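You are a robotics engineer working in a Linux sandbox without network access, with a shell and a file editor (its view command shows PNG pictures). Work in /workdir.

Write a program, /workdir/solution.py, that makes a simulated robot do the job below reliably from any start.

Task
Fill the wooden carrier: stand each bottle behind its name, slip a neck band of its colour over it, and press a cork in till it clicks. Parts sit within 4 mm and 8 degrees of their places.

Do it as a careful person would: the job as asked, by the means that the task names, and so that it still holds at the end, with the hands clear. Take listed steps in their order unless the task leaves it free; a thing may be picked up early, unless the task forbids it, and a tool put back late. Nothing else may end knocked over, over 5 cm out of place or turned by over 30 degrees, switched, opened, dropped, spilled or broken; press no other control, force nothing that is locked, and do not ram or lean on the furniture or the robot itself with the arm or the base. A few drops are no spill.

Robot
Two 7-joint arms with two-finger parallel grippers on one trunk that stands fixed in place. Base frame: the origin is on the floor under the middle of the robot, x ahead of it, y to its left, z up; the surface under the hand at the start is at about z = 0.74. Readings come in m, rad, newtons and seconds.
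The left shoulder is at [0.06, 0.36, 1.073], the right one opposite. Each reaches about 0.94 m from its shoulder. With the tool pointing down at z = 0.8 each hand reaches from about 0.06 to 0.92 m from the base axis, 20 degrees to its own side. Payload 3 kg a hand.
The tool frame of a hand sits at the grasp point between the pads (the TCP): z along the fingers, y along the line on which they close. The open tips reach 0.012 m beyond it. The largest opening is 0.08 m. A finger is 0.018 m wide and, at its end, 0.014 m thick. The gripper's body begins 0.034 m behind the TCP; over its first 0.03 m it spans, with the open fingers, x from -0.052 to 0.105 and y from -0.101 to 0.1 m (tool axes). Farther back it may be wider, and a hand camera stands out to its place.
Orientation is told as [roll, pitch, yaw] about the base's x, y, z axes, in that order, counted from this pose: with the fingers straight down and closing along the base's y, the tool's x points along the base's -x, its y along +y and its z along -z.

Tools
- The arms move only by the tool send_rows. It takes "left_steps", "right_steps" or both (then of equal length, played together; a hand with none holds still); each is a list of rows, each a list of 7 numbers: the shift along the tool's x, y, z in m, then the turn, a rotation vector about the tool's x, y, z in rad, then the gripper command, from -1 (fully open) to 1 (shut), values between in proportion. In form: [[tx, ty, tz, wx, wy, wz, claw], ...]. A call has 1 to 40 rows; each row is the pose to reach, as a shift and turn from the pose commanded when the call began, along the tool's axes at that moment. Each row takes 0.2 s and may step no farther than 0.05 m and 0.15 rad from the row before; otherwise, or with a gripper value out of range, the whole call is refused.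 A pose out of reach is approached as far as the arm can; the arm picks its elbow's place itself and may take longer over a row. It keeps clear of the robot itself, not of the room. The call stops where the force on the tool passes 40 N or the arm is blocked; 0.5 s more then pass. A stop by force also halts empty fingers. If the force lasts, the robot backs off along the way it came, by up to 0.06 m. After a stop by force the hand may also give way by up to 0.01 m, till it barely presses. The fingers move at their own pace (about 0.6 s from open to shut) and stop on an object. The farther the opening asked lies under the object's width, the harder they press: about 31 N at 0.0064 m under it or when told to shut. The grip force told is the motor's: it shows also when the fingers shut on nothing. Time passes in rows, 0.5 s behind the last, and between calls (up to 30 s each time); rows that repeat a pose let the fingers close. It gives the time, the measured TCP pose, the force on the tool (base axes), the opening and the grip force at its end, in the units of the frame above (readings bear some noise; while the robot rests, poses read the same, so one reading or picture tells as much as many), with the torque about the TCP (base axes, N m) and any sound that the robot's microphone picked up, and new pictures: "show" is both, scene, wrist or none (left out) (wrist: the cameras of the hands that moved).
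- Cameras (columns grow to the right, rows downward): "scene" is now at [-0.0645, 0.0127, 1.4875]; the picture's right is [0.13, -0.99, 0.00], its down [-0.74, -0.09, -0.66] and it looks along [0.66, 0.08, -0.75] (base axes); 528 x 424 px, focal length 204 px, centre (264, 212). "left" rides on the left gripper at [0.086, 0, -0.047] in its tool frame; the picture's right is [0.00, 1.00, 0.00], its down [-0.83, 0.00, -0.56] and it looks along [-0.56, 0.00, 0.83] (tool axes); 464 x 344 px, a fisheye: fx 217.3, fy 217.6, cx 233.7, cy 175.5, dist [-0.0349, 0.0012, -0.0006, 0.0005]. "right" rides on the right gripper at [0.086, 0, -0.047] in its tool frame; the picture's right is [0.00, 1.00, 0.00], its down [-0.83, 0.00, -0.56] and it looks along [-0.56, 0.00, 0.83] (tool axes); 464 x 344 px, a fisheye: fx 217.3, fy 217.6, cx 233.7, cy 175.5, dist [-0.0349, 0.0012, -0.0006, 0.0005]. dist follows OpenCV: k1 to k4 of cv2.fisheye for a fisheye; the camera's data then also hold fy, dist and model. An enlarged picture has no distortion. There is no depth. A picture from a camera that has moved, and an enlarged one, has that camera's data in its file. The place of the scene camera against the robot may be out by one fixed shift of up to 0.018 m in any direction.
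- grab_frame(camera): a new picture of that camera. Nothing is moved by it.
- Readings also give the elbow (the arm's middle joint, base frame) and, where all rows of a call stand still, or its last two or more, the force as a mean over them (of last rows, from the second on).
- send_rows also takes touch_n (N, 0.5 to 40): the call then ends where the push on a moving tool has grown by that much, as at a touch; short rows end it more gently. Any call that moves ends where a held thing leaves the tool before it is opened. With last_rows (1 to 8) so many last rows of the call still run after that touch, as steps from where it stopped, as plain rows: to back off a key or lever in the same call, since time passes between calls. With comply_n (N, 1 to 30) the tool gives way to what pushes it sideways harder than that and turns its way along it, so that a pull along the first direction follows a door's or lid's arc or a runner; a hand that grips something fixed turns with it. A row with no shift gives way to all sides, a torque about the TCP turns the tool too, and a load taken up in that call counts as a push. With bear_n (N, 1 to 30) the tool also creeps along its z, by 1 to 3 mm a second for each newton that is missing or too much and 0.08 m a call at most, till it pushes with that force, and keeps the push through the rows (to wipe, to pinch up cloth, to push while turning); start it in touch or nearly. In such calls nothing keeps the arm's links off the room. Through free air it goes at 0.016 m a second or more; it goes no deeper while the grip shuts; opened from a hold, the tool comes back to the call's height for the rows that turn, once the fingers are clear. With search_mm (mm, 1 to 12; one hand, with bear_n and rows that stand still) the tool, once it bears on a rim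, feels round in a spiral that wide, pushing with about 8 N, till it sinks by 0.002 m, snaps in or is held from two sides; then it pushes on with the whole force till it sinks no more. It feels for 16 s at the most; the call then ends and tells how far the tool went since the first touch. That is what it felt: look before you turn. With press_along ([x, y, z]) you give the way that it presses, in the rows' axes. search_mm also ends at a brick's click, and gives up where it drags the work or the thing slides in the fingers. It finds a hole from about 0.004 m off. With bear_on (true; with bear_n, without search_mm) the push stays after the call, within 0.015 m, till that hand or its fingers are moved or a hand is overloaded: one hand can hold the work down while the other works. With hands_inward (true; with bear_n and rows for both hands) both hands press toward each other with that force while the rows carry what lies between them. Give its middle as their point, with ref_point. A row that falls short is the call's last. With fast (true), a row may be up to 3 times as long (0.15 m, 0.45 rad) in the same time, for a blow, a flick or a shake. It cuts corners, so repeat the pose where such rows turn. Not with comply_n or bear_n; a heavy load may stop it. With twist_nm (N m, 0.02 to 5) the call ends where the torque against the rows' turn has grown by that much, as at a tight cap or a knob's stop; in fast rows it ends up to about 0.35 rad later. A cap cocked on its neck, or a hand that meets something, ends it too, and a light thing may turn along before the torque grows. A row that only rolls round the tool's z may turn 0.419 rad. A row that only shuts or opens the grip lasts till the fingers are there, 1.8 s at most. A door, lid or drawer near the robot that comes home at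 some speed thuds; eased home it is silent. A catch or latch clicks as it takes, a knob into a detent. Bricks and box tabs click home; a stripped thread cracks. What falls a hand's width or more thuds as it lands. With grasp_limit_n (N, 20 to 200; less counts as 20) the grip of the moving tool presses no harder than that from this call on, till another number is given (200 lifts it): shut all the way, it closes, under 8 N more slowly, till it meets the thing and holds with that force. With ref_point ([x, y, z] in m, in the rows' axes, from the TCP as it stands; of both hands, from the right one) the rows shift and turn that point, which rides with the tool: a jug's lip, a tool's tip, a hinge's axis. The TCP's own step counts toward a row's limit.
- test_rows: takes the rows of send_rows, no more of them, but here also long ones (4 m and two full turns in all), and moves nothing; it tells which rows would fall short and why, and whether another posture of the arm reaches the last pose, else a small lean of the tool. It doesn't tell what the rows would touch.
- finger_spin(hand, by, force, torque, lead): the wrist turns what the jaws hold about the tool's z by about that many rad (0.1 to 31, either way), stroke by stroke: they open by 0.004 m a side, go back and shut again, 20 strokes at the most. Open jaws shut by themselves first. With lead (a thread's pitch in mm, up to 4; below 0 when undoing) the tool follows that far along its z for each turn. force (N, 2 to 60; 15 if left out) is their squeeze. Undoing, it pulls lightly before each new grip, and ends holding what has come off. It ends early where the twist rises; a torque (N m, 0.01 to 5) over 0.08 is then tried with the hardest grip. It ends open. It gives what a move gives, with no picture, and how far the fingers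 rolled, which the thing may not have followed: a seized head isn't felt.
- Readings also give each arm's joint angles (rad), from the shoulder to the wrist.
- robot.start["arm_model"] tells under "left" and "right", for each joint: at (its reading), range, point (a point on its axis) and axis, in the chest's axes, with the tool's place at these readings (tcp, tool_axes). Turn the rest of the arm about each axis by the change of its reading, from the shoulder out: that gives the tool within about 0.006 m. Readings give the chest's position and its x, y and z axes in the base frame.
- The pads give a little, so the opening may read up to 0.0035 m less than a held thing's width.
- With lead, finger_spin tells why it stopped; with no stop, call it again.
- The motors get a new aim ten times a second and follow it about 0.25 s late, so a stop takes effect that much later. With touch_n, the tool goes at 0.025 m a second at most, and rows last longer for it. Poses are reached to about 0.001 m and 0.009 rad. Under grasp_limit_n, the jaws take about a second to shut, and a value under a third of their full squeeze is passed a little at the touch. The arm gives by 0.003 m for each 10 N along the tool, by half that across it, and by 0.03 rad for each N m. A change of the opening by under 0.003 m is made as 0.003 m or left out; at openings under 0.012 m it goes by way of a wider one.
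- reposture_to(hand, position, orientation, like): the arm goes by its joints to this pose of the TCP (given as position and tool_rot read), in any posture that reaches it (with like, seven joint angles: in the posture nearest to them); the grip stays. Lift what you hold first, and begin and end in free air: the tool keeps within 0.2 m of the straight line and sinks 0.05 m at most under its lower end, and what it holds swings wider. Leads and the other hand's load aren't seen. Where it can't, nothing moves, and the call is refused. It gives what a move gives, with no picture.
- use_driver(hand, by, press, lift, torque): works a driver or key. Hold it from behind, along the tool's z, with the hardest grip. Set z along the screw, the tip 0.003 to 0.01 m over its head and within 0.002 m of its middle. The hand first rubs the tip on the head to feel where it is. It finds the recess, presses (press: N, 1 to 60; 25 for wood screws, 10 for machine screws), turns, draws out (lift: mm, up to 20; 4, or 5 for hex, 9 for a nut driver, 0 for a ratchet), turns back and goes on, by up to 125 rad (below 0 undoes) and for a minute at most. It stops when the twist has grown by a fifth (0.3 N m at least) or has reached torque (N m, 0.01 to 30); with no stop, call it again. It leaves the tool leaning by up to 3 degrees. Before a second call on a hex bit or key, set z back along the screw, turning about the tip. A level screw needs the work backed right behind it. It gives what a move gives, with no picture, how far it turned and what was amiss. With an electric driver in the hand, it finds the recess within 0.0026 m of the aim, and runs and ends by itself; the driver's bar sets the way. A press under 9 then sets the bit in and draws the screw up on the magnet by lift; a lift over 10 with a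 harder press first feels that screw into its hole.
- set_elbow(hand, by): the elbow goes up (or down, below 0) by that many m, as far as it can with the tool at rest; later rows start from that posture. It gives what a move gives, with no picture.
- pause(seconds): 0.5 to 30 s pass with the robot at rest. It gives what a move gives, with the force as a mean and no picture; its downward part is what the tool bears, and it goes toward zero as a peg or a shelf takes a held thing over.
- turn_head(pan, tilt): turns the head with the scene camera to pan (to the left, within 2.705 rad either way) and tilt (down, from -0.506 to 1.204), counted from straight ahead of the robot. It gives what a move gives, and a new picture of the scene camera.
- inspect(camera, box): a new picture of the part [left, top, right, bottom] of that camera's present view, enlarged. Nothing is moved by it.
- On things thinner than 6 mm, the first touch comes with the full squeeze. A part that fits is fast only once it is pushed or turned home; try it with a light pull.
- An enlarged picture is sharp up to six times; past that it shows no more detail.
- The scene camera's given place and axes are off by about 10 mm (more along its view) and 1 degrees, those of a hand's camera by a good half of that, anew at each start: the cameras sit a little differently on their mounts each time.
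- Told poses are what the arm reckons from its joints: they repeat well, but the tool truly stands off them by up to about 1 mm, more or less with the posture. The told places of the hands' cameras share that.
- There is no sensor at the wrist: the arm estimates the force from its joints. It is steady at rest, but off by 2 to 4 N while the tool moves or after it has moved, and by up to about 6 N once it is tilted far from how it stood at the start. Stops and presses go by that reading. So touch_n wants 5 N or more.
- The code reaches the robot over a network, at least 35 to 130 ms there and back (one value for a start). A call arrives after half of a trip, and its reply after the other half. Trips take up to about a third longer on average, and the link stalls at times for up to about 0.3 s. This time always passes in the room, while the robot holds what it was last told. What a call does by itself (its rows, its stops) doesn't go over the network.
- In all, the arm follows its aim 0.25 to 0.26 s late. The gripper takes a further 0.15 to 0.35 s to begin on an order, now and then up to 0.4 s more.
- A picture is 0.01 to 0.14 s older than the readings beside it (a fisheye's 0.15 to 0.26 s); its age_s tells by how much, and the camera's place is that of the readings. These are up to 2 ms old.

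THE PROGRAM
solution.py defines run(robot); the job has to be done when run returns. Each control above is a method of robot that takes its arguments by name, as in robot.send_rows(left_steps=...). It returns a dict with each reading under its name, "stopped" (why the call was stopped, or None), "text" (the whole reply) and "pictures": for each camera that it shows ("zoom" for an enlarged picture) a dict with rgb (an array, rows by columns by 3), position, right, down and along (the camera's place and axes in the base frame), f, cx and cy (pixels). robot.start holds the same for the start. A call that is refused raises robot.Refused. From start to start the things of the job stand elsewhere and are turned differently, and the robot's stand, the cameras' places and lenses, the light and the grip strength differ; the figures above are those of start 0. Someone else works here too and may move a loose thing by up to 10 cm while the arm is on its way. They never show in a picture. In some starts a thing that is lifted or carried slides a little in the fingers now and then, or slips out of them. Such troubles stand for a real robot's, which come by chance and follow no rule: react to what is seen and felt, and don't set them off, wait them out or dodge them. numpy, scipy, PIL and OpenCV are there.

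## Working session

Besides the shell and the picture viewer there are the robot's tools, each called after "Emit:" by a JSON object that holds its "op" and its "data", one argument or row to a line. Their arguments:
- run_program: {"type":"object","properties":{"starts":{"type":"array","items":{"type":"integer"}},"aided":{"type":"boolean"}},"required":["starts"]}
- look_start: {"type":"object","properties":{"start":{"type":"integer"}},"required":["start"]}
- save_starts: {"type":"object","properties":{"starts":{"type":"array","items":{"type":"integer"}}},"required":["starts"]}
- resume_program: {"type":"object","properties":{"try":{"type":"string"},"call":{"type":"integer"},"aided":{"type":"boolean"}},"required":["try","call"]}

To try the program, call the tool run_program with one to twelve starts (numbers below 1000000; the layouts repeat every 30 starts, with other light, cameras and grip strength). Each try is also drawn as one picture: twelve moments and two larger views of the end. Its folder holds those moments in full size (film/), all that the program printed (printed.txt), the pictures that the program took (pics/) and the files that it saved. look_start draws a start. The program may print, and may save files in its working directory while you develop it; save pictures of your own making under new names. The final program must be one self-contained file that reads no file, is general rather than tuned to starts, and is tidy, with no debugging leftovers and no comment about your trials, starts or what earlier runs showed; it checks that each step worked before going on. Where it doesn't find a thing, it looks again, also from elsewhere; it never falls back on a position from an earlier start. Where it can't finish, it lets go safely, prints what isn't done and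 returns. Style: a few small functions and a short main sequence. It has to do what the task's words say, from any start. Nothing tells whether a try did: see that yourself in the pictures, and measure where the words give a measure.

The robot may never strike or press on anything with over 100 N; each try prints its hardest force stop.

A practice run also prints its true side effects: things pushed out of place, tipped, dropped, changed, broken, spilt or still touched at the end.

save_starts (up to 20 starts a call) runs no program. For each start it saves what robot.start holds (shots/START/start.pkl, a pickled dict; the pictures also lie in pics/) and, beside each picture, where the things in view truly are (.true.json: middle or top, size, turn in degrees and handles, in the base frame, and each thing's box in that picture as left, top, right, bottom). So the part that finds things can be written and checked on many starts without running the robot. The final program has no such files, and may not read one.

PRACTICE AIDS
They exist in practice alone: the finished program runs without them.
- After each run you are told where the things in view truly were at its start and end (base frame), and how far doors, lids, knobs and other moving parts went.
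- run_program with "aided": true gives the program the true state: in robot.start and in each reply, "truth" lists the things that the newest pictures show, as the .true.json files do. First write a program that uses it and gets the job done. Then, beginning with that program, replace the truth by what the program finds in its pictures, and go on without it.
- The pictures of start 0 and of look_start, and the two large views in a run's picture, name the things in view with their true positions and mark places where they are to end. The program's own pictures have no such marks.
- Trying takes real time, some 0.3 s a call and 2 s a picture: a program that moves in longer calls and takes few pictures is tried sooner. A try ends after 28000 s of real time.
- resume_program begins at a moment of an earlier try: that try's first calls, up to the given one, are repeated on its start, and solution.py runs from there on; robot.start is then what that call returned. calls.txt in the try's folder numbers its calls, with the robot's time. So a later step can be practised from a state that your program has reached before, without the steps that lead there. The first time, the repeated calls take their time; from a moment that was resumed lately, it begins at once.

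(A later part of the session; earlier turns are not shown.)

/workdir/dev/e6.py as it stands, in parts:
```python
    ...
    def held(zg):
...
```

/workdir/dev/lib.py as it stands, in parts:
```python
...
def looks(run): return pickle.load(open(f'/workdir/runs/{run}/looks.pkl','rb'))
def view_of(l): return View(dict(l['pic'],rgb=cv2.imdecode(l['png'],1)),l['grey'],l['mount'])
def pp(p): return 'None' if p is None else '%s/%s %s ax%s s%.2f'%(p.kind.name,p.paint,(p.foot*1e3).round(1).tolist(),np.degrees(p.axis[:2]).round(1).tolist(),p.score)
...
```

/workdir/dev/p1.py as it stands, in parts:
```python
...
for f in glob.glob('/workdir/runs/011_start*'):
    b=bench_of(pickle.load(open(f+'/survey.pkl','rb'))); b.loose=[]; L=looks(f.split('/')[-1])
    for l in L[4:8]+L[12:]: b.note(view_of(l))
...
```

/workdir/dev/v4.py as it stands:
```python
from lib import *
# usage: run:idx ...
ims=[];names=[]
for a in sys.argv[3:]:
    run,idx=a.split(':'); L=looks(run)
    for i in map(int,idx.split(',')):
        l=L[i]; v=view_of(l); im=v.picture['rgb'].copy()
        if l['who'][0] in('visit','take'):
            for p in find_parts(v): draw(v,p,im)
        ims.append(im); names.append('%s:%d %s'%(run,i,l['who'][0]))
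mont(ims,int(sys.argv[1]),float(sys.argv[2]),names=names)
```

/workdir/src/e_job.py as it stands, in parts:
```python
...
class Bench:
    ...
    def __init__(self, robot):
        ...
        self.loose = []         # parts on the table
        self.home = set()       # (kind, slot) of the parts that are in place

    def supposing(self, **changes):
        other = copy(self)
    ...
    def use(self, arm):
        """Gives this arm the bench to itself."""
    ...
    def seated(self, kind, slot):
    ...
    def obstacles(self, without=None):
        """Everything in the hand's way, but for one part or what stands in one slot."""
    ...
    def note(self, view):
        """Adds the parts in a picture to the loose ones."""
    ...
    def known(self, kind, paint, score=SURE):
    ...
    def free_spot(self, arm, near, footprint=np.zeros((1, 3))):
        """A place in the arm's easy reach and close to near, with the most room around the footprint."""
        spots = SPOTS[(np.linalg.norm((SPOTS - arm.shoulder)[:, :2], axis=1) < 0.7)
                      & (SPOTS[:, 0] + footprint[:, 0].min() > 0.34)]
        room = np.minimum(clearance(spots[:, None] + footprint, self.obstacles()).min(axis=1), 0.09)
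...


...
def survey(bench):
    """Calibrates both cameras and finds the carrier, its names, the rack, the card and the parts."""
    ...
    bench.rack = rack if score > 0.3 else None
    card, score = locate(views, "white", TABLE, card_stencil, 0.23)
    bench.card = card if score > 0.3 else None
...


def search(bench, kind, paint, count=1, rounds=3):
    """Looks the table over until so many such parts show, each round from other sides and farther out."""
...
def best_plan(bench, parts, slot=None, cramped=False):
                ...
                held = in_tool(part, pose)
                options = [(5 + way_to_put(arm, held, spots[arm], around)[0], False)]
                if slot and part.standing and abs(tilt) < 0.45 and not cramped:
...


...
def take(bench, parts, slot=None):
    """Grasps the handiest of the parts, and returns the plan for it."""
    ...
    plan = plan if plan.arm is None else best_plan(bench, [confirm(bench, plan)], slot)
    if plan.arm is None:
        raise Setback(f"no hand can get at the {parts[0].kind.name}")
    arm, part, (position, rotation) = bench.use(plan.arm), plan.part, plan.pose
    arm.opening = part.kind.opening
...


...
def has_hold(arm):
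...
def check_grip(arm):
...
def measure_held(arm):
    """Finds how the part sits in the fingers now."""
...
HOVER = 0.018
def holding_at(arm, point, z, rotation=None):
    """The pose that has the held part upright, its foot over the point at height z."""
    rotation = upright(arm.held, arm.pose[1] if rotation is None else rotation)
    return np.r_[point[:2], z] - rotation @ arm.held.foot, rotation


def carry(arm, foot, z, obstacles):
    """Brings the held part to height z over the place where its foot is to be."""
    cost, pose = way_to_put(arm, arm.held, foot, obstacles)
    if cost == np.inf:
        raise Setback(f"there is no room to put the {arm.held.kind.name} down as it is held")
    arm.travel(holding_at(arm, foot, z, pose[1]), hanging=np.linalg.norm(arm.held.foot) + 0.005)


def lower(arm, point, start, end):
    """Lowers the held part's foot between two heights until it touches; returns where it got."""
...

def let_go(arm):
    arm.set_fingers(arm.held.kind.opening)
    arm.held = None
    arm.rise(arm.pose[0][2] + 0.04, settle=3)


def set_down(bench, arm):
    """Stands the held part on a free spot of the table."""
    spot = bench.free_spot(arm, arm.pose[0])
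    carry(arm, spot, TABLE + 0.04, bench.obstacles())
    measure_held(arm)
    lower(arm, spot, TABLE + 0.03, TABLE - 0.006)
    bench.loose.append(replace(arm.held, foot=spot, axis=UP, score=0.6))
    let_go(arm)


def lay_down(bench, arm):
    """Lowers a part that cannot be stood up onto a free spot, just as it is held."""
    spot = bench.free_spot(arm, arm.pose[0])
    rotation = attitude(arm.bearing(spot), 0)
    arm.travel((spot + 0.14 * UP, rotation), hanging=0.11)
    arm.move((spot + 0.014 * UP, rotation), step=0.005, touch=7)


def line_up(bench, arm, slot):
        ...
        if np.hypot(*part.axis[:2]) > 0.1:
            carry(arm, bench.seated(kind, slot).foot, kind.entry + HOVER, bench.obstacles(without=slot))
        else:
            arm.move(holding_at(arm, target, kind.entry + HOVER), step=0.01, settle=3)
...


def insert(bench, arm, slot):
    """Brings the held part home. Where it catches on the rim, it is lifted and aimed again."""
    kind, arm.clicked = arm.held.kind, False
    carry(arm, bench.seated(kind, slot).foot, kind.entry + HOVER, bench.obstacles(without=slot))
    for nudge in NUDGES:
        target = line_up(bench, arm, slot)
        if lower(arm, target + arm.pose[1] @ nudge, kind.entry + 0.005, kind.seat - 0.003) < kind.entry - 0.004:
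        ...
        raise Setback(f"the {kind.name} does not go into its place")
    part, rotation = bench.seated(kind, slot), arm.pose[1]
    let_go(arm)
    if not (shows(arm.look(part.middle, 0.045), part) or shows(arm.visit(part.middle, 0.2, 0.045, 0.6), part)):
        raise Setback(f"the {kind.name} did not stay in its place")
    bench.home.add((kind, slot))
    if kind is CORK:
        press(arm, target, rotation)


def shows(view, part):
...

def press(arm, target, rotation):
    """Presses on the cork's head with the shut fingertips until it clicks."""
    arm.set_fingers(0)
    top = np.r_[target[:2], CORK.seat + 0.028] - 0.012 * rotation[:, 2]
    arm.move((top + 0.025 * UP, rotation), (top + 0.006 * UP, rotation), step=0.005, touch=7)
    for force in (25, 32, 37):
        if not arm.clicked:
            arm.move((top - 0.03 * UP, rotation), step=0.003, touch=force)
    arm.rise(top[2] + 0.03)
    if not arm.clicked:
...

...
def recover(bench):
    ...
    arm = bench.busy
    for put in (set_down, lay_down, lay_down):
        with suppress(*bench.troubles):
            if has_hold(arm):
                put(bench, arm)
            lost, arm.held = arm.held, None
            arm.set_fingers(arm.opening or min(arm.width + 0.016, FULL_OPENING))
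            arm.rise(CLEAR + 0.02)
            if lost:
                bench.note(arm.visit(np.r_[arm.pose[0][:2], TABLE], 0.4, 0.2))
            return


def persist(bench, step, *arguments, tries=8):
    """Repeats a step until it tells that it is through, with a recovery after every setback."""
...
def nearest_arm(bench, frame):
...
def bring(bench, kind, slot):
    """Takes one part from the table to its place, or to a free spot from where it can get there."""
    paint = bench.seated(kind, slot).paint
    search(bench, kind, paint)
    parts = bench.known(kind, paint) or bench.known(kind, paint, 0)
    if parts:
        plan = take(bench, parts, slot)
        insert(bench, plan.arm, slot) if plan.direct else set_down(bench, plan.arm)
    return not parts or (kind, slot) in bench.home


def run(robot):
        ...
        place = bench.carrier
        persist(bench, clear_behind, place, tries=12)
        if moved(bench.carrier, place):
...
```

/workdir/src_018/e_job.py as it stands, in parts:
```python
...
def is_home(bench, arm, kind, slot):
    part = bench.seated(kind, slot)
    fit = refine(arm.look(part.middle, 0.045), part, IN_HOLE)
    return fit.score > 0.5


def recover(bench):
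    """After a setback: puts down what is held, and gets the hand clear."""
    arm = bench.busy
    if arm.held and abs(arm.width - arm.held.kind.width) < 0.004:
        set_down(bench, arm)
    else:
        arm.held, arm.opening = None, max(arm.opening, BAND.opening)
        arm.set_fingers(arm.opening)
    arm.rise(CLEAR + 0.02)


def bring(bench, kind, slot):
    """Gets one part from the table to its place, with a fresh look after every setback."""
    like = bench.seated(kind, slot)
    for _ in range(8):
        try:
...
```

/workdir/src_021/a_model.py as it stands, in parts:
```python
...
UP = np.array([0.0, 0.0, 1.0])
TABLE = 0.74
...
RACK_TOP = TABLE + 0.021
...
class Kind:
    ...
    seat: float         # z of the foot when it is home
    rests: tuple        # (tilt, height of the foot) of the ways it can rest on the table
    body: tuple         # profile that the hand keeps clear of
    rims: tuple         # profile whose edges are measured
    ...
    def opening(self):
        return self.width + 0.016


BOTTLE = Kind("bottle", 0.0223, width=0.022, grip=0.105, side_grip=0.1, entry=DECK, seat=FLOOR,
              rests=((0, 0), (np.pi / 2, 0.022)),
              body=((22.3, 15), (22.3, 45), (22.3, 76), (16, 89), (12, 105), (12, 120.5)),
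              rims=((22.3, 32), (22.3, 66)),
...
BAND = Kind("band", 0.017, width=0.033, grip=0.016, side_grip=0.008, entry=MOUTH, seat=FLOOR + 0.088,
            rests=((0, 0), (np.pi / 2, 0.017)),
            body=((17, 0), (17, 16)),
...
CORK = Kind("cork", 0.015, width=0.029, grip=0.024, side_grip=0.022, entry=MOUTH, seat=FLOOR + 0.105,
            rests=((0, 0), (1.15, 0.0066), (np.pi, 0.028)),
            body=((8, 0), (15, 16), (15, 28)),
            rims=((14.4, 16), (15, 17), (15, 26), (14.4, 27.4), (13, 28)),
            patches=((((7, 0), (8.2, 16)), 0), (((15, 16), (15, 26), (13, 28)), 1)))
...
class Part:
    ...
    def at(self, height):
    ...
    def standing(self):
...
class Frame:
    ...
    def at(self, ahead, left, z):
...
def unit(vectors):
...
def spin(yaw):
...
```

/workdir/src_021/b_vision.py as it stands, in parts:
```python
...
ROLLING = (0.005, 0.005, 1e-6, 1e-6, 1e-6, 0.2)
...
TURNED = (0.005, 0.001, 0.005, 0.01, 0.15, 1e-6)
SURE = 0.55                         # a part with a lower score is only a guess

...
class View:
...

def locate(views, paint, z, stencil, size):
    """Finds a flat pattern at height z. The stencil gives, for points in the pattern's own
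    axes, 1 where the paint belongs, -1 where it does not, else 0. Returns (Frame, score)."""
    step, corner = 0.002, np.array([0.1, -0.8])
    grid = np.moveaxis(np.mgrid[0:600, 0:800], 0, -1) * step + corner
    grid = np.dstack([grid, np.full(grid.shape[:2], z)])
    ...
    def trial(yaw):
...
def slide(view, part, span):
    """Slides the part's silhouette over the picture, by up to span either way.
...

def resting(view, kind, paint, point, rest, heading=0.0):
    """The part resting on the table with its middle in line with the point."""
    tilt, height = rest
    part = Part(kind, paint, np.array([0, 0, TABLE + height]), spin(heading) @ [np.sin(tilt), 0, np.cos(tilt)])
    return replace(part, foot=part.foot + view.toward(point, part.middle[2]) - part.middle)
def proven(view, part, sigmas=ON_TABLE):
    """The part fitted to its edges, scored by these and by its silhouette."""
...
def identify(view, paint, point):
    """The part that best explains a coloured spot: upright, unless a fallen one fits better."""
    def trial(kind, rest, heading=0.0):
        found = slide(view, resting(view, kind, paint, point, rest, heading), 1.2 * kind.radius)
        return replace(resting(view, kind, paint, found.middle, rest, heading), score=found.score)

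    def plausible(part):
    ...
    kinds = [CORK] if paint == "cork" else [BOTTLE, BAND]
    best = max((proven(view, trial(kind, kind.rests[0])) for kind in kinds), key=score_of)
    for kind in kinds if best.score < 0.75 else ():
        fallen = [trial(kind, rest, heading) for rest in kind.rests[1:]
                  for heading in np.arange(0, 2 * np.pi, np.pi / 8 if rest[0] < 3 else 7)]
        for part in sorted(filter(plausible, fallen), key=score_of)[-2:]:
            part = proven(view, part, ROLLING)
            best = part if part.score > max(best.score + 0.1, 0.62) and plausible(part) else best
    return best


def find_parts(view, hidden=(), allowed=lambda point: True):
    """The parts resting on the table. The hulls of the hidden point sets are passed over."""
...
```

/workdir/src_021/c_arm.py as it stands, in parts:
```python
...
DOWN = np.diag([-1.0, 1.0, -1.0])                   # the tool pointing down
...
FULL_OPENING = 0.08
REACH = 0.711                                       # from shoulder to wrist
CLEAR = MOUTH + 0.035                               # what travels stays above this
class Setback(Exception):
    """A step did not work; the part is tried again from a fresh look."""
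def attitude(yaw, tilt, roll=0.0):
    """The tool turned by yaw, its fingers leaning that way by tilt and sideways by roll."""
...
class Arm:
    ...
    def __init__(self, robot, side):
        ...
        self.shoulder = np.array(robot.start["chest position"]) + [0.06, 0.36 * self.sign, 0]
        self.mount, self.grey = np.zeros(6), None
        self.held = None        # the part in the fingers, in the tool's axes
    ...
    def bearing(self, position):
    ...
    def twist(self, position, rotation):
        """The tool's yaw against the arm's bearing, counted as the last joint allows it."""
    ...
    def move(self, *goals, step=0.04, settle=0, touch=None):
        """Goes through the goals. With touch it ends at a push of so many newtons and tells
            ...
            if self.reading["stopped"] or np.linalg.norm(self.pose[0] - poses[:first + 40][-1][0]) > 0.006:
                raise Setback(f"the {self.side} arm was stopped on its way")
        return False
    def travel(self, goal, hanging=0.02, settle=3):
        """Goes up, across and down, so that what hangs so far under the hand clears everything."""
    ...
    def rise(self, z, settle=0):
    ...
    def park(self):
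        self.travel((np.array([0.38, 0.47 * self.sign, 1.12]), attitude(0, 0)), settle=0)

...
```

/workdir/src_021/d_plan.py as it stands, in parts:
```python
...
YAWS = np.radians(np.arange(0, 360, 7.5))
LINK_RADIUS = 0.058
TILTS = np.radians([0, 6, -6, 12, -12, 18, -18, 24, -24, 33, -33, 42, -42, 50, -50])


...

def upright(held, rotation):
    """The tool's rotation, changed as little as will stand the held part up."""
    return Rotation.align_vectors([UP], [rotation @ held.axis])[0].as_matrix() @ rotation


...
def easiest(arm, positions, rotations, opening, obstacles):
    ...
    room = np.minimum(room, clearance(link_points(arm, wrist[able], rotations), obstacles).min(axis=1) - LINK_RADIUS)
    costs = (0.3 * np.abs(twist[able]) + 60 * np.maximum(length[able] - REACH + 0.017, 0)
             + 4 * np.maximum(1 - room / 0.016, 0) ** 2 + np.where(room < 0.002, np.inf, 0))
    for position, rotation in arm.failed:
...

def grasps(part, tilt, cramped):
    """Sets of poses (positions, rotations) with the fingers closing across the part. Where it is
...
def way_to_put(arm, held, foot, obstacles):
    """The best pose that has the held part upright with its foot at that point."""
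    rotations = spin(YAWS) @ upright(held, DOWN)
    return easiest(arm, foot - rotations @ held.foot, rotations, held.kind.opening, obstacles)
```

```bash
cd /workdir; for s in 34 39; do echo == $s; grep -m1 -B9 -A8 "SETBACK" runs/022_start$s/log.txt | cut -c1-300; grep -E "^ *[0-9.]+ (locate|plan None|   cork)" runs/022_start$s/log.txt | cut -c1-140; done
```

```text
== 34
 119.4  #51 l visit 38 [836.8, 134.5, 969.1] tw-179 tl-4 F [-1.9, 0.9, 0.6] w 0.0452 
 119.4  #52 look 21 ['visit', 'confirm']
 119.4 plan None cost 7.20 left cork/cork foot[843.7, 132.3, 740.0] ax[0.0, -0.0, 1.0] s0.94 tw-179 tl-12 False
 123.0  #53 l take 12 [843.8, 132.3, 803.5] tw-179 tl-12 F [0.0, 0.2, 1.6] w 0.0452 
 123.0  #54 look 22 ['take', 'clear_behind']
 123.0 seen cork/cork foot[843.9, 132.1, 740.0] ax[-0.0, 0.0, 1.0] s0.83 d [0.1, -0.2, -0.0]
 125.7  #55 l take 10 [844.0, 132.0, 764.3] tw-179 tl-12 F [-2.9, 1.1, 0.6] w 0.0452 
 127.0  #56 l set_fingers 1 [844.0, 131.9, 764.2] tw-179 tl-12 F [-2.8, 1.0, 0.5] w 0.0284 
 129.1  #57 l carry 36 [824.6, 127.7, 936.1] tw-170 tl-12 F [0.7, 0.3, 4.1] w 0.0 stopped in row 8 (left hand): the held thing left the tool; the commanded pose is now the measured one heard: thud
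 129.1 SETBACK the left arm was stopped on its way
 130.2  #58 l set_fingers 1 [824.5, 127.7, 936.1] tw-170 tl-12 F [2.0, 0.5, 2.9] w 0.016 
 131.0  #59 l rise 1 [824.5, 127.8, 936.1] tw-170 tl-12 F [2.0, 0.5, 2.9] w 0.016 
 137.9  #60 l visit 32 [691.1, 167.8, 1023.7] tw0 tl-0 F [-0.1, -0.2, 1.3] w 0.016 
 137.9  #61 look 23 ['visit', 'recover']
 137.9 plan None cost 7.63 left cork/cork foot[617.8, -30.6, 740.0] ax[0.0, -0.0, 1.0] s0.97 tw35 tl18 False
 137.9 plan None cost 7.60 left cork/cork foot[617.8, -30.6, 740.0] ax[0.0, -0.0, 1.0] s0.97 tw27 tl18 False
 137.9 plan None cost 8.28 left cork/cork foot[829.6, 66.4, 740.0] ax[0.0, -0.0, 1.0] s0.95 tw-167 tl-12 False
 137.9 plan None cost 7.79 left cork/cork foot[829.6, 66.4, 740.0] ax[0.0, -0.0, 1.0] s0.95 tw-174 tl-12 False
   6.9 locate wood [696.0, 146.0, 0.0] 0.86
  44.2 locate wood [700.0, 150.0, 0.0] 0.78
  72.7 locate rack [696.0, -82.0, -17.5] 0.74
  72.7 locate white [898.0, 248.0, 34.9] 0.47
  72.7    cork/cork foot[617.8, -30.6, 740.0] ax[0.0, -0.0, 1.0] s0.97
  72.7    cork/cork foot[512.6, -195.8, 740.0] ax[0.0, -0.0, 1.0] s0.97
  72.7    cork/cork foot[833.4, 211.6, 740.0] ax[0.0, -0.0, 1.0] s0.92
  72.7    cork/cork foot[451.9, 159.7, 740.0] ax[-0.0, -0.0, 1.0] s0.91
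  72.7    cork/cork foot[844.1, 132.7, 740.0] ax[0.0, -0.0, 1.0] s0.89
  72.7    cork/cork foot[829.2, 66.8, 740.0] ax[0.0, 0.0, 1.0] s0.88
  72.7 plan None cost 7.59 right cork/cork foot[617.8, -30.6, 740.0] ax[0.0, -0.0, 1.0] s0.97 tw-23 tl12 False
  72.7 plan None cost 7.59 right cork/cork foot[617.8, -30.6, 740.0] ax[0.0, -0.0, 1.0] s0.97 tw-23 tl12 False
  72.7 plan None cost 7.79 left cork/cork foot[833.4, 211.6, 740.0] ax[0.0, -0.0, 1.0] s0.92 tw-192 tl-0 False
  72.7 plan None cost 6.85 left cork/cork foot[833.4, 211.6, 740.0] ax[0.0, -0.0, 1.0] s0.92 tw-12 tl-0 False
  72.7 plan None cost 6.85 left cork/cork foot[833.4, 211.6, 740.0] ax[0.0, -0.0, 1.0] s0.92 tw-12 tl-0 False
 109.7 plan None cost 7.63 left cork/cork foot[617.8, -30.6, 740.0] ax[0.0, -0.0, 1.0] s0.97 tw35 tl18 False
 109.7 plan None cost 7.60 left cork/cork foot[617.8, -30.6, 740.0] ax[0.0, -0.0, 1.0] s0.97 tw27 tl18 False
 109.7 plan None cost 8.24 left cork/cork foot[843.9, 132.7, 740.0] ax[0.0, -0.0, 1.0] s0.96 tw-171 tl-12 False
 109.7 plan None cost 7.18 left cork/cork foot[843.9, 132.7, 740.0] ax[0.0, -0.0, 1.0] s0.96 tw-179 tl-12 False
 109.7 plan None cost 7.18 left cork/cork foot[843.9, 132.7, 740.0] ax[0.0, -0.0, 1.0] s0.96 tw-179 tl-12 False
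 119.4 plan None cost 7.20 left cork/cork foot[843.7, 132.3, 740.0] ax[0.0, -0.0, 1.0] s0.94 tw-179 tl-12 False
 137.9 plan None cost 7.63 left cork/cork foot[617.8, -30.6, 740.0] ax[0.0, -0.0, 1.0] s0.97 tw35 tl18 False
 137.9 plan None cost 7.60 left cork/cork foot[617.8, -30.6, 740.0] ax[0.0, -0.0, 1.0] s0.97 tw27 tl18 False
 137.9 plan None cost 8.28 left cork/cork foot[829.6, 66.4, 740.0] ax[0.0, -0.0, 1.0] s0.95 tw-167 tl-12 False
 137.9 plan None cost 7.79 left cork/cork foot[829.6, 66.4, 740.0] ax[0.0, -0.0, 1.0] s0.95 tw-174 tl-12 False
 137.9 plan None cost 7.79 left cork/cork foot[829.6, 66.4, 740.0] ax[0.0, -0.0, 1.0] s0.95 tw-174 tl-12 False
 148.1 plan None cost 7.78 left cork/cork foot[829.4, 66.2, 740.0] ax[0.0, -0.0, 1.0] s0.96 tw-174 tl-12 False
 169.6 plan None cost 7.63 left cork/cork foot[617.8, -30.6, 740.0] ax[0.0, -0.0, 1.0] s0.97 tw35 tl18 False
 169.6 plan None cost 7.60 left cork/cork foot[617.8, -30.6, 740.0] ax[0.0, -0.0, 1.0] s0.97 tw27 tl18 False
 169.6 plan None cost inf None None None False
 169.6 plan None cost inf None None None False
 169.6 plan None cost inf None None None False
== 39
 547.4  #305 l visit 19 [560.0, -127.0, 962.9] tw-36 tl-4 F [1.1, -2.6, -0.6] w 0.0449 
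 547.4  #306 look 113 ['visit', 'confirm']
 547.4 plan (-0.5, 1) cost 6.97 left cork/cork foot[590.3, -188.9, 746.6] ax[-52.2, -3.8, 0.4] s0.93 tw51 tl18 False
 553.4  #307 l take 25 [569.5, -190.2, 796.8] tw51 tl18 F [-1.0, -1.5, 0.5] w 0.0449 
 553.4  #308 look 114 ['take', 'bring']
 553.4 seen cork/cork foot[590.3, -188.5, 746.6] ax[-52.2, -3.8, 0.4] s0.92 d [0.0, 0.4, -0.0]
 556.3  #309 l take 11 [570.3, -190.5, 756.6] tw51 tl18 F [0.2, -2.3, 0.4] w 0.0449 
 558.0  #310 l set_fingers 1 [570.6, -190.1, 756.7] tw51 tl18 F [1.6, -1.8, -0.9] w 0.0281 
 566.2  #311 l carry 40 [499.3, -180.8, 803.4] tw-76 tl-48 F [-0.1, -1.3, 0.2] w 0.0183 stopped in row 39 (left hand): the held thing left the tool; the commanded pose is now the measured one heard: thud
 566.2 SETBACK the left arm was stopped on its way
 567.4  #312 l set_fingers 1 [499.4, -180.5, 803.4] tw-76 tl-48 F [-0.7, -1.4, 1.2] w 0.034 
 568.8  #313 l rise 4 [499.1, -180.4, 926.0] tw-77 tl-48 F [0.6, -2.1, -0.7] w 0.034 
 574.1  #314 l visit 24 [411.3, -73.0, 1023.5] tw0 tl0 F [2.2, -1.4, -0.3] w 0.034 
 574.1  #315 look 115 ['visit', 'recover']
 574.1 === BRING cork (-0.5, 1)
 574.1 plan (-0.5, 1) cost 0.09 left cork/cork foot[425.2, -179.7, 740.0] ax[0.0, 0.0, 1.0] s0.64 tw3 tl-0 True
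 577.2  #316 l visit 10 [384.6, -127.5, 970.6] tw4 tl-5 F [0.6, -0.4, -0.6] w 0.0449 
 577.2  #317 look 116 ['visit', 'confirm']
   6.5 locate wood [642.0, 86.0, 34.9] 0.85
  44.0 locate wood [648.0, 92.0, 34.9] 0.83
  72.9 locate rack [652.0, -154.0, 34.9] 0.71
  72.9 locate white [896.0, 140.0, 87.3] 0.63
  72.9    cork/cork foot[794.6, 220.2, 740.0] ax[0.0, 0.0, 1.0] s0.93
  72.9    cork/cork foot[457.7, -144.1, 740.0] ax[0.0, 0.0, 1.0] s0.92
  72.9    cork/cork foot[397.3, 48.7, 740.0] ax[0.0, 0.0, 1.0] s0.90
  72.9    cork/cork foot[677.9, -312.8, 740.0] ax[0.0, 0.0, 1.0] s0.88
  72.9    cork/cork foot[590.0, -186.1, 746.6] ax[-51.7, -7.8, 0.4] s0.89
  72.9    cork/cork foot[766.2, 46.4, 740.0] ax[-0.0, -0.0, 1.0] s0.74
  72.9 plan None cost 6.78 left cork/cork foot[794.6, 220.2, 740.0] ax[0.0, 0.0, 1.0] s0.93 tw18 tl-0 False
 109.9 plan None cost 7.08 left cork/cork foot[590.0, -186.1, 746.6] ax[-51.7, -7.8, 0.4] s0.89 tw56 tl18 False
 109.9 plan None cost 7.08 left cork/cork foot[590.0, -186.1, 746.6] ax[-51.7, -7.8, 0.4] s0.89 tw56 tl18 False
```

```bash
cd /workdir/dev; cat > t6.py <<'E'
from lib import *
run=sys.argv[1]; L=looks(run)
for i in map(int,sys.argv[2].split(',')):
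    l=L[i]; v=view_of(l); print(i,l['who'])
    for p in find_parts(v): print('   ',pp(p),round(p.axis[2],2))
E
grep -n "look" ../runs/022_start34/log.txt | tail -14; grep -n "look" ../runs/022_start39/log.txt | tail -5; python3 t6.py 022_start34 23,24,25; python3 t6.py 022_start39 115,116,117; python3 v4.py 3 1.0 022_start34:23,24,25 022_start39:115,116,117
```

```text
468: 520.7  #279 look 104 ['measure_held', 'line_up']
473: 524.5  #282 look 105 ['measure_carrier', 'line_up']
476: 524.5  #283 look 106 ['measure_held', 'line_up']
482: 529.8  #287 look 107 ['insert', 'bring']
491: 540.2  #293 look 108 ['visit', 'confirm']
494: 543.8  #295 look 109 ['take', 'bring']
499: 552.1  #299 look 110 ['measure_carrier', 'line_up']
502: 552.1  #300 look 111 ['measure_held', 'line_up']
508: 557.6  #304 look 112 ['insert', 'bring']
517: 568.1  #310 look 113 ['visit', 'confirm']
520: 571.8  #312 look 114 ['take', 'bring']
525: 579.8  #316 look 115 ['measure_carrier', 'line_up']
528: 579.8  #317 look 116 ['measure_held', 'line_up']
534: 585.3  #321 look 117 ['insert', 'bring']
494: 547.4  #306 look 113 ['visit', 'confirm']
497: 553.4  #308 look 114 ['take', 'bring']
506: 574.1  #315 look 115 ['visit', 'recover']
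510: 577.2  #317 look 116 ['visit', 'confirm']
512: 581.8  #319 look 117 ['visit', 'confirm']
23 ['visit', 'recover', 'persist']
    band/yellow [1030.3, 264.2, 740.0] ax[0.0, -0.0] s0.41 1.0
    cork/cork [855.8, 221.3, 768.0] ax[0.0, -0.0] s0.74 -1.0
    cork/cork [829.6, 66.2, 740.0] ax[-0.0, -0.0] s0.82 1.0
    cork/cork [947.7, 70.3, 740.0] ax[-0.0, 0.0] s0.46 1.0
24 ['visit', 'confirm', 'take']
    cork/cork [829.4, 66.2, 740.0] ax[0.0, -0.0] s0.96 1.0
    cork/cork [853.0, 222.3, 768.0] ax[-0.0, -0.0] s0.72 -1.0
25 ['take', 'clear_behind', 'persist']
    cork/cork [829.9, 65.9, 740.0] ax[-0.0, 0.0] s0.94 1.0
115 ['visit', 'recover', 'persist']
    cork/cork [425.2, -179.7, 740.0] ax[0.0, 0.0] s0.64 1.0
116 ['visit', 'confirm', 'take']
    cork/cork [427.7, -187.1, 768.0] ax[0.0, 0.0] s0.87 -1.0
117 ['visit', 'confirm', 'take']
    cork/cork [430.6, -180.2, 740.0] ax[-0.0, 0.0] s0.51 1.0
```

View /workdir/dev/m.png

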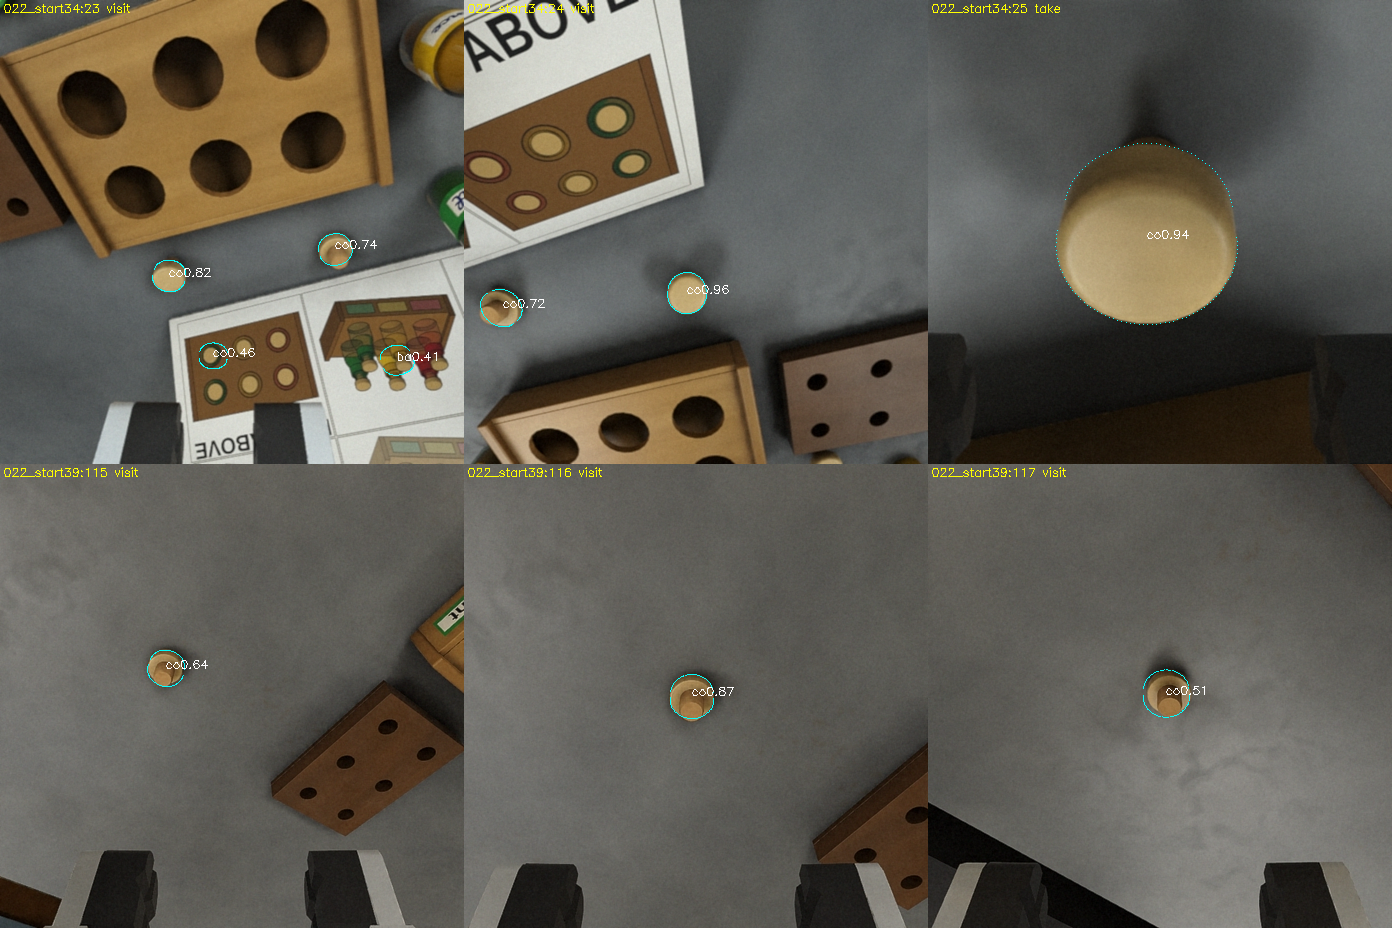

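```bash
cd /workdir; python3 - <<'E'
def edit(p,*pairs):
    s=open(p).read()
    for a,b in pairs:
        assert s.count(a)==1,(p,a,s.count(a))
        s=s.replace(a,b)
    open(p,'w').write(s)
edit('src/a_model.py',
('''    rests: tuple        # (tilt, height of the foot) of the ways it can rest on the table
''','''    rests: tuple        # tilts in which it can rest on the table
    leans: tuple        # tilts in which it may be let go, best first
'''),
('''        return self.width + 0.016
''','''        return self.width + 0.016

    def foot_height(self, tilt):
        """Of the foot's middle, when the part touches the table at that tilt."""
        return TABLE + max(radius * np.sin(tilt) - height * np.cos(tilt) for radius, height in self.body) / 1000
'''),
('''rests=((0, 0), (np.pi / 2, 0.022)),
              body=((22.3, 15), (22.3, 45), (22.3, 76),''','''rests=(0, np.pi / 2), leans=(0, np.pi / 2),
              body=((22.3, 0), (22.3, 25), (22.3, 50), (22.3, 76),'''),
('rests=((0, 0), (np.pi / 2, 0.017)),','rests=(0, np.pi / 2), leans=(0, 0.6, np.pi / 2),'),
('''rests=((0, 0), (1.15, 0.0066), (np.pi, 0.028)),
            body=((8, 0), (15, 16), (15, 28)),''','''rests=(0, 1.15, np.pi / 2, np.pi), leans=(0, 1.15, 1.75, np.pi),
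            body=((7, 0), (15, 17), (15, 28)),'''),
)
edit('src/b_vision.py',
('''def locate(views, paint, z, stencil, size):
    """Finds a flat pattern at height z. The stencil gives, for points in the pattern's own
    axes, 1 where the paint belongs, -1 where it does not, else 0. Returns (Frame, score)."""
    step, corner = 0.002, np.array([0.1, -0.8])
''','''def locate(views, paint, z, stencil, size, beyond=0.3):
    """Finds a flat pattern at height z, beyond that x. The stencil gives, for points in the pattern's
    own axes, 1 where the paint belongs, -1 where it does not, else 0. Returns (Frame, score)."""
    step, corner = 0.002, np.array([beyond, -0.8])
'''),
('np.mgrid[0:600, 0:800]','np.mgrid[0:450, 0:800]'),
('''def resting(view, kind, paint, point, rest, heading=0.0):''','''def resting(view, kind, paint, point, tilt, heading=0.0):'''),
('''    tilt, height = rest
    part = Part(kind, paint, np.array([0, 0, TABLE + height]), spin''','''    part = Part(kind, paint, kind.foot_height(tilt) * UP, spin'''),
('''    def trial(kind, rest, heading=0.0):
        found = slide(view, resting(view, kind, paint, point, rest, heading), 1.2 * kind.radius)
        return replace(resting(view, kind, paint, found.middle, rest, heading), score=found.score)
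''','''    def trial(kind, tilt, heading=0.0):
        found = slide(view, resting(view, kind, paint, point, tilt, heading), 1.2 * kind.radius)
        return replace(resting(view, kind, paint, found.middle, tilt, heading), score=found.score)
'''),
('''    best = max((proven(view, trial(kind, kind.rests[0])) for kind in kinds), key=score_of)
    for kind in kinds if best.score < 0.75 else ():
        fallen = [trial(kind, rest, heading) for rest in kind.rests[1:]
                  for heading in np.arange(0, 2 * np.pi, np.pi / 8 if rest[0] < 3 else 7)]
        for part in sorted(filter(plausible, fallen), key=score_of)[-2:]:
            part = proven(view, part, ROLLING)
            best = part if part.score > max(best.score + 0.1, 0.62) and plausible(part) else best
    return best
''','''    standing = max((proven(view, trial(kind, 0)) for kind in kinds), key=score_of)
    if standing.score > 0.75:
        return standing
    fallen = []
    for kind, tilt in ((kind, tilt) for kind in kinds for tilt in kind.rests[1:]):
        trials = [trial(kind, tilt, heading) for heading in (HEADINGS if tilt < np.pi else [0])]
        fallen += [proven(view, part, ROLLING) for part in sorted(filter(plausible, trials), key=score_of)[-2:]]
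    fallen = [part for part in fallen if part.score > max(standing.score + 0.1, 0.62) and plausible(part)]
    return max(fallen, key=score_of, default=standing)
'''),
('''SURE = 0.55 ''','''HEADINGS = np.radians(np.arange(0, 360, 22.5))
SURE = 0.55 '''),
)
edit('src/c_arm.py',
('''        self.mount, self.grey''','''        self.parking = np.array([0.38, 0.47 * self.sign, 1.12])
        self.mount, self.grey'''),
('(np.array([0.38, 0.47 * self.sign, 1.12]), attitude(0, 0))','(self.parking, attitude(0, 0))'),
('''                raise Setback(f"the {self.side} arm was stopped on its way")''','''                raise Setback(self.reading["stopped"] or f"the {self.side} arm fell short of its goal")'''),
)
edit('src/d_plan.py',
('''def upright(held, rotation):
    """The tool's rotation, changed as little as will stand the held part up."""
    return Rotation.align_vectors([UP], [rotation @ held.axis])[0].as_matrix() @ rotation
''','''def righted(held, rotation, tilt=0.0):
    """The tool's rotation, changed as little as will give the held part that tilt."""
    axis = rotation @ held.axis
    goal = np.cos(tilt) * UP + np.sin(tilt) * unit(axis * [1, 1, 0] + [1e-6, 0, 0])
    return Rotation.align_vectors([goal], [axis])[0].as_matrix() @ rotation
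'''),
('''    costs = (0.3 * np.abs(twist[able]) + 60 * np.maximum(length[able] - REACH + 0.017, 0)
''','''    from_other_hand = np.linalg.norm(positions[:, :2] - arm.parking[:2] * [1, -1], axis=1)
    costs = (0.3 * np.abs(twist[able]) + 60 * np.maximum(length[able] - REACH + 0.017, 0)
             + 60 * np.maximum(0.3 - from_other_hand, 0)
'''),
('''    rotations = spin(YAWS) @ upright(held, DOWN)
    return easiest(arm, foot - rotations @ held.foot, rotations, held.kind.opening, obstacles)
''','''    rotations = spin(YAWS) @ righted(held, DOWN)
    return easiest(arm, foot - rotations @ held.foot, rotations, held.kind.opening, obstacles)


def way_to_rest(arm, held, spot, obstacles):
    """The best pose that has the held part on the table at the spot, as near upright as it can be."""
    kind = held.kind
    for rank, tilt in enumerate(kind.leans, start=1):
        rotations = spin(YAWS) @ righted(held, DOWN, tilt)
        offsets = np.where(UP, rotations @ held.foot - kind.foot_height(tilt), rotations @ held.middle - spot)
        cost, pose = easiest(arm, -offsets, rotations, kind.opening, obstacles)
        if cost < np.inf:
            break
    return cost + RELAY * rank, pose
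'''),
('''LINK_RADIUS = 0.058
''','''LINK_RADIUS = 0.058
RELAY = 5               # the cost of putting a part down to take it anew
'''),
)
edit('src/e_job.py',
('''        self.home = set()       # (kind, slot) of the parts that are in place
''','''        self.home = set()       # (kind, slot) of the parts that are in place
        self.tried = set()      # the same, of those that have been on their way there
'''),
('axis=1) < 0.7)\n','axis=1) < 0.68)\n'),
('card_stencil, 0.23)','card_stencil, 0.23, beyond=bench.carrier.x)'),
('''[(5 + way_to_put(arm, held, spots[arm], around)[0], False)]''','''[(way_to_rest(arm, held, spots[arm], around)[0], False)]'''),
('''    if plan.arm is None:
        raise''','''    if plan.arm is None:
        bench.loose = [part for part in bench.loose if part not in parts]
        raise'''),
('upright(arm.held, arm.pose[1] if','righted(arm.held, arm.pose[1] if'),
('''def carry(arm, foot, z, obstacles):
    """Brings the held part to height z over the place where its foot is to be."""
    cost, pose = way_to_put(arm, arm.held, foot, obstacles)
    if cost == np.inf:
        raise Setback(f"there is no room to put the {arm.held.kind.name} down as it is held")
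    arm.travel(holding_at(arm, foot, z, pose[1]), hanging=np.linalg.norm(arm.held.foot) + 0.005)
''','''def carry(arm, way, height):
    """Brings the held part to that height over the pose of a way to put it, and returns the pose."""
    cost, pose = way
    if cost == np.inf:
        raise Setback(f"there is no room to put the {arm.held.kind.name} down as it is held")
    arm.travel((pose[0] + height * UP, pose[1]), hanging=np.linalg.norm(arm.held.foot) + 0.005)
    return pose


def hover(bench, arm, slot):
    kind = arm.held.kind
    way = way_to_put(arm, arm.held, bench.seated(kind, slot).foot, bench.obstacles(without=slot))
    carry(arm, way, kind.entry + HOVER - kind.seat)
'''),
('''    """Stands the held part on a free spot of the table."""
    spot = bench.free_spot(arm, arm.pose[0])
    carry(arm, spot, TABLE + 0.04, bench.obstacles())
    measure_held(arm)
    lower(arm, spot, TABLE + 0.03, TABLE - 0.006)
    bench.loose.append(replace(arm.held, foot=spot, axis=UP, score=0.6))
    let_go(arm)


def lay_down(bench, arm):
    """Lowers a part that cannot be stood up onto a free spot, just as it is held."""
    spot = bench.free_spot(arm, arm.pose[0])
    rotation = attitude(arm.bearing(spot), 0)
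    arm.travel((spot + 0.14 * UP, rotation), hanging=0.11)
    arm.move((spot + 0.014 * UP, rotation), step=0.005, touch=7)
''','''    """Puts the held part on a free spot of the table, as near upright as it can be."""
    spot = bench.free_spot(arm, arm.pose[0])
    for _ in range(3):
        axis = arm.held.axis
        position, rotation = carry(arm, way_to_rest(arm, arm.held, spot, bench.obstacles()), 0.04)
        measure_held(arm)
        if np.linalg.norm(arm.held.axis - axis) < 0.07:
            break
    arm.move((position + 0.03 * UP, rotation), (position - 0.006 * UP, rotation), step=0.005, touch=7)
    check_grip(arm)
    bench.loose.append(replace(in_base(arm.held, (position, rotation)), score=0.6))
    let_go(arm)
'''),
('''            carry(arm, bench.seated(kind, slot).foot, kind.entry + HOVER, bench.obstacles(without=slot))
        else:''','''            hover(bench, arm, slot)
        else:'''),
('''    kind, arm.clicked = arm.held.kind, False
    carry(arm, bench.seated(kind, slot).foot, kind.entry + HOVER, bench.obstacles(without=slot))
''','''    kind, arm.clicked = arm.held.kind, False
    bench.tried.add((kind, slot))
    hover(bench, arm, slot)
'''),
('''    part, rotation = bench.seated(kind, slot), arm.pose[1]
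    let_go(arm)
    if not (shows(arm.look(part.middle, 0.045), part) or shows(arm.visit(part.middle, 0.2, 0.045, 0.6), part)):
        raise Setback(f"the {kind.name} did not stay in its place")
    bench.home.add((kind, slot))
    if kind is CORK:
        press(arm, target, rotation)
''','''    let_go(arm)
    part = bench.seated(kind, slot)
    if not shows(arm.look(part.middle, 0.045), part):
        raise Setback(f"the {kind.name} does not show in its place")
'''),
('''def press(arm, target, rotation):
    """Presses on the cork's head with the shut fingertips until it clicks."""
    arm.set_fingers(0)
    top = np.r_[target[:2], CORK.seat + 0.028] - 0.012 * rotation[:, 2]
''','''def press(bench, arm, slot):
    """Presses on the cork's head with the shut fingertips until it clicks."""
    cork, around = bench.seated(CORK, slot), bench.obstacles(without=slot)
    ways = {tilt: easiest(arm, *grasps(cork, tilt)[0], 0, around) for tilt in TILTS[:9]}
    rotation = ways[min(ways, key=lambda tilt: ways[tilt][0] + 3 * abs(tilt))][1][1]
    top, arm.opening = cork.at(0.028) - 0.012 * rotation[:, 2], 0
    arm.travel((top + 0.04 * UP, rotation), settle=0)
'''),
('''    if not arm.clicked:
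        print("Not done: a cork is in its bottle, but it did not click.")
''','''    if not arm.clicked:
        print("Not done: a cork is in its bottle, but it did not click.")
'''),
('''    for put in (set_down, lay_down, lay_down):
        with suppress(*bench.troubles):
            if has_hold(arm):
                put(bench, arm)
            lost, arm.held = arm.held, None
            arm.set_fingers(arm.opening or min(arm.width + 0.016, FULL_OPENING))
            arm.rise(CLEAR + 0.02)
            if lost:
                bench.note(arm.visit(np.r_[arm.pose[0][:2], TABLE], 0.4, 0.2))
            return
''','''    for _ in range(2):
        with suppress(*bench.troubles):
            if has_hold(arm):
                set_down(bench, arm)
    with suppress(*bench.troubles):
        if has_hold(arm):
            arm.move((np.r_[arm.pose[0][:2], TABLE], arm.pose[1]), step=0.005, touch=7)
        lost, arm.held = arm.held, None
        arm.set_fingers(arm.opening or min(arm.width + 0.016, FULL_OPENING))
        arm.rise(CLEAR + 0.05)
        if lost:
            bench.note(arm.visit(np.r_[arm.pose[0][:2], TABLE], 0.4, 0.2))
'''),
('tries=8):','tries=12):'),
('persist(bench, clear_behind, place, tries=12)','persist(bench, clear_behind, place)'),
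('''    paint = bench.seated(kind, slot).paint
    search(bench, kind, paint)
    parts = bench.known(kind, paint) or bench.known(kind, paint, 0)
    if parts:
        plan = take(bench, parts, slot)
        insert(bench, plan.arm, slot) if plan.direct else set_down(bench, plan.arm)
    return not parts or (kind, slot) in bench.home
''','''    part = bench.seated(kind, slot)
    if not ((kind, slot) in bench.tried and got_home(bench, part)):
        search(bench, kind, part.paint)
        parts = bench.known(kind, part.paint) or bench.known(kind, part.paint, 0)
        if not parts:
            return True
        if not take(bench, parts, slot).direct:
            return set_down(bench, bench.busy)
        insert(bench, bench.busy, slot)
    if kind is CORK:
        press(bench, bench.busy, slot)
    bench.home.add((kind, slot))
    return True


def got_home(bench, part):
    """Whether the part is in its place after all, seen from one side or the other."""
    arm = bench.use(nearest_arm(bench, bench.carrier))
    return any(shows(arm.visit(part.middle, 0.2, 0.045, twist), part) for twist in (0.6, -0.6))
'''),
)
edit('src/d_plan.py',('def grasps(part, tilt, cramped):','def grasps(part, tilt, cramped=False):'))
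E
cat > dev/t7.py <<'E'
from lib import *
# card/rack/carrier location over all runs
for d in sorted(glob.glob('/workdir/runs/02[0-2]*')):
    run=d.split('/')[-1]; L=looks(run); st=pickle.load(open(d+'/survey.pkl','rb'))
    views=[view_of(l) for l in L if l['who'][0]=='visit' and l['who'][1]=='survey']
    c,s=locate(views,'white',TABLE,card_stencil,0.23,beyond=st['carrier'][0]); r,s2=locate(views,'rack',RACK_TOP,rack_stencil,.12)
    print(run,len(views),np.round(np.subtract(astuple(c),st['carrier']),2),round(s,2),np.round(np.subtract(astuple(c),st['card'] or 0),3),'| rack',np.round(np.subtract(astuple(r),st['rack']),3),round(s2,2))
E
cd dev; python3 t7.py
```

```text
020_start35 8 [ 0.16  0.13 -0.03] 0.6 [-0.  0.  0.] | rack [0. 0. 0.] 0.61
020_start36 8 [ 0.21 -0.03 -0.05] 0.53 [-0.001 -0.008  0.   ] | rack [0. 0. 0.] 0.64
020_start38 8 [ 0.25  0.14 -0.09] 0.55 [0. 0. 0.] | rack [0. 0. 0.] 0.63
020_start41 8 [ 0.22  0.07 -0.08] 0.49 [-0.  0.  0.] | rack [0. 0. 0.] 0.67
020_start42 8 [ 0.21  0.07 -0.03] 0.68 [-0.  0.  0.] | rack [0. 0. 0.] 0.65
020_start43 8 [ 0.21 -0.09  0.05] 0.78 [0. 0. 0.] | rack [0. 0. 0.] 0.77
020_start44 8 [ 0.26 -0.01 -0.06] 0.45 [-0.  0.  0.] | rack [0. 0. 0.] 0.64
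020_start46 8 [ 0.24 -0.01  0.02] 0.66 [-0.001  0.     0.   ] | rack [0. 0. 0.] 0.72
020_start48 8 [ 0.2  -0.03 -0.03] 0.54 [-0.  0.  0.] | rack [0. 0. 0.] 0.73
020_start7 8 [ 0.24  0.02 -0.04] 0.63 [-0.  0.  0.] | rack [0. 0. 0.] 0.66
021_start31 8 [0.21 0.11 0.01] 0.78 [ 0.001 -0.004  0.   ] | rack [0. 0. 0.] 0.72
021_start32 8 [0.21 0.04 0.  ] 0.68 [-0.  0.  0.] | rack [0. 0. 0.] 0.71
021_start33 8 [ 0.22 -0.05 -0.14] 0.61 [-0.001 -0.002  0.   ] | rack [0. 0. 0.] 0.67
021_start45 8 [0.14 0.08 0.02] 0.47 [0.001 0.    0.   ] | rack [0. 0. 0.] 0.65
021_start47 8 [ 0.24 -0.07 -0.02] 0.52 [0.002 0.    0.   ] | rack [0. 0. 0.] 0.73
021_start49 8 [ 0.21  0.01 -0.11] 0.8 [0.001 0.002 0.   ] | rack [0. 0. 0.] 0.68
022_start30 8 [ 0.2  -0.03 -0.14] 0.63 [-0.  0.  0.] | rack [0. 0. 0.] 0.69
022_start34 8 [0.2  0.1  0.03] 0.47 [0.001 0.    0.   ] | rack [0. 0. 0.] 0.74
022_start37 8 [ 0.25  0.03 -0.04] 0.57 [0.001 0.    0.   ] | rack [0. 0. 0.] 0.62
022_start39 8 [0.25 0.05 0.05] 0.63 [ 0.    -0.002  0.   ] | rack [-0.  0.  0.] 0.71
022_start40 8 [ 0.25  0.03 -0.18] 0.69 [0.001 0.002 0.   ] | rack [0. 0. 0.] 0.69
022_start46 8 [ 0.24 -0.01  0.01] 0.67 [-0.001  0.     0.   ] | rack [0. 0. 0.] 0.72
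022_start61 8 [0.21 0.11 0.01] 0.74 [0. 0. 0.] | rack [0. 0. 0.] 0.7
022_start62 8 [ 0.21  0.04 -0.01] 0.65 [-0.001  0.     0.   ] | rack [0. 0. 0.] 0.69
022_start63 8 [ 0.22 -0.05 -0.14] 0.6 [-0.001 -0.002  0.   ] | rack [0. 0. 0.] 0.67
022_start75 8 [0.14 0.08 0.04] 0.51 [ 0.557 -0.146  0.122] | rack [0. 0. 0.] 0.68
022_start77 8 [ 0.23 -0.08 -0.02] 0.42 [-0.001 -0.01   0.   ] | rack [0. 0. 0.] 0.67
022_start79 8 [ 0.21  0.01 -0.12] 0.65 [-0.001  0.     0.   ] | rack [0. 0. 0.] 0.69
```

```bash
cd /workdir; grep -h "snap" runs/02[0-2]*/log.txt | awk '{print $4}' | sort | uniq -c; grep -h "LOWERED" runs/02[02]*/log.txt | awk '{k=$3; z=int($6+100.5)-100; c[k" "z]++} END{for(i in c) print i, c[i]}' | sort -k1,1 -k2,2n | tr '\n' ';'; grep -h -A3 "press" runs/022_start46/log.txt | grep press | head -8 | cut -c1-200
```

```text
    150 press
band -1 2;band 0 120;band 1 3;band 2 1;band 32 1;band 33 4;band 34 1;bottle -1 4;bottle 0 114;bottle 1 7;bottle 3 1;bottle 34 1;cork -117 1;cork -116 6;cork -115 11;cork -114 3;cork -113 1;cork 0 4;cork 1 107;cork 2 8;cork 3 1;cork 4 2;cork 14 5;cork 15 1;cork 16 4; 412.0  #228 l press 6 [730.6, 30.5, 902.1] tw4 tl1 F [0.4, -0.5, 0.4] w 0.0 
 414.3  #229 l press 13 [731.5, 30.5, 896.6] tw4 tl1 F [-0.1, -0.6, 0.6] w 0.0 TOUCH heard: snap
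 441.1  #245 l press 6 [728.7, 99.5, 901.7] tw-16 tl-0 F [-1.1, -0.3, 1.3] w 0.0 
 443.4  #246 l press 12 [730.5, 99.1, 896.5] tw-16 tl-0 F [0.3, -0.5, 1.7] w 0.0 TOUCH heard: snap
 469.5  #262 l press 6 [729.6, 167.1, 902.1] tw-21 tl-0 F [-0.7, 0.9, 0.3] w 0.0 
 471.8  #263 l press 13 [730.1, 166.4, 896.4] tw-21 tl-0 F [0.0, 0.5, 0.2] w 0.0 TOUCH heard: snap
 496.8  #279 l press 6 [662.4, 31.5, 902.1] tw-1 tl0 F [0.0, -0.1, 0.8] w 0.0 
 499.0  #280 l press 13 [663.4, 30.6, 896.4] tw-1 tl0 F [0.0, 0.0, 1.1] w 0.0 TOUCH heard: snap
```

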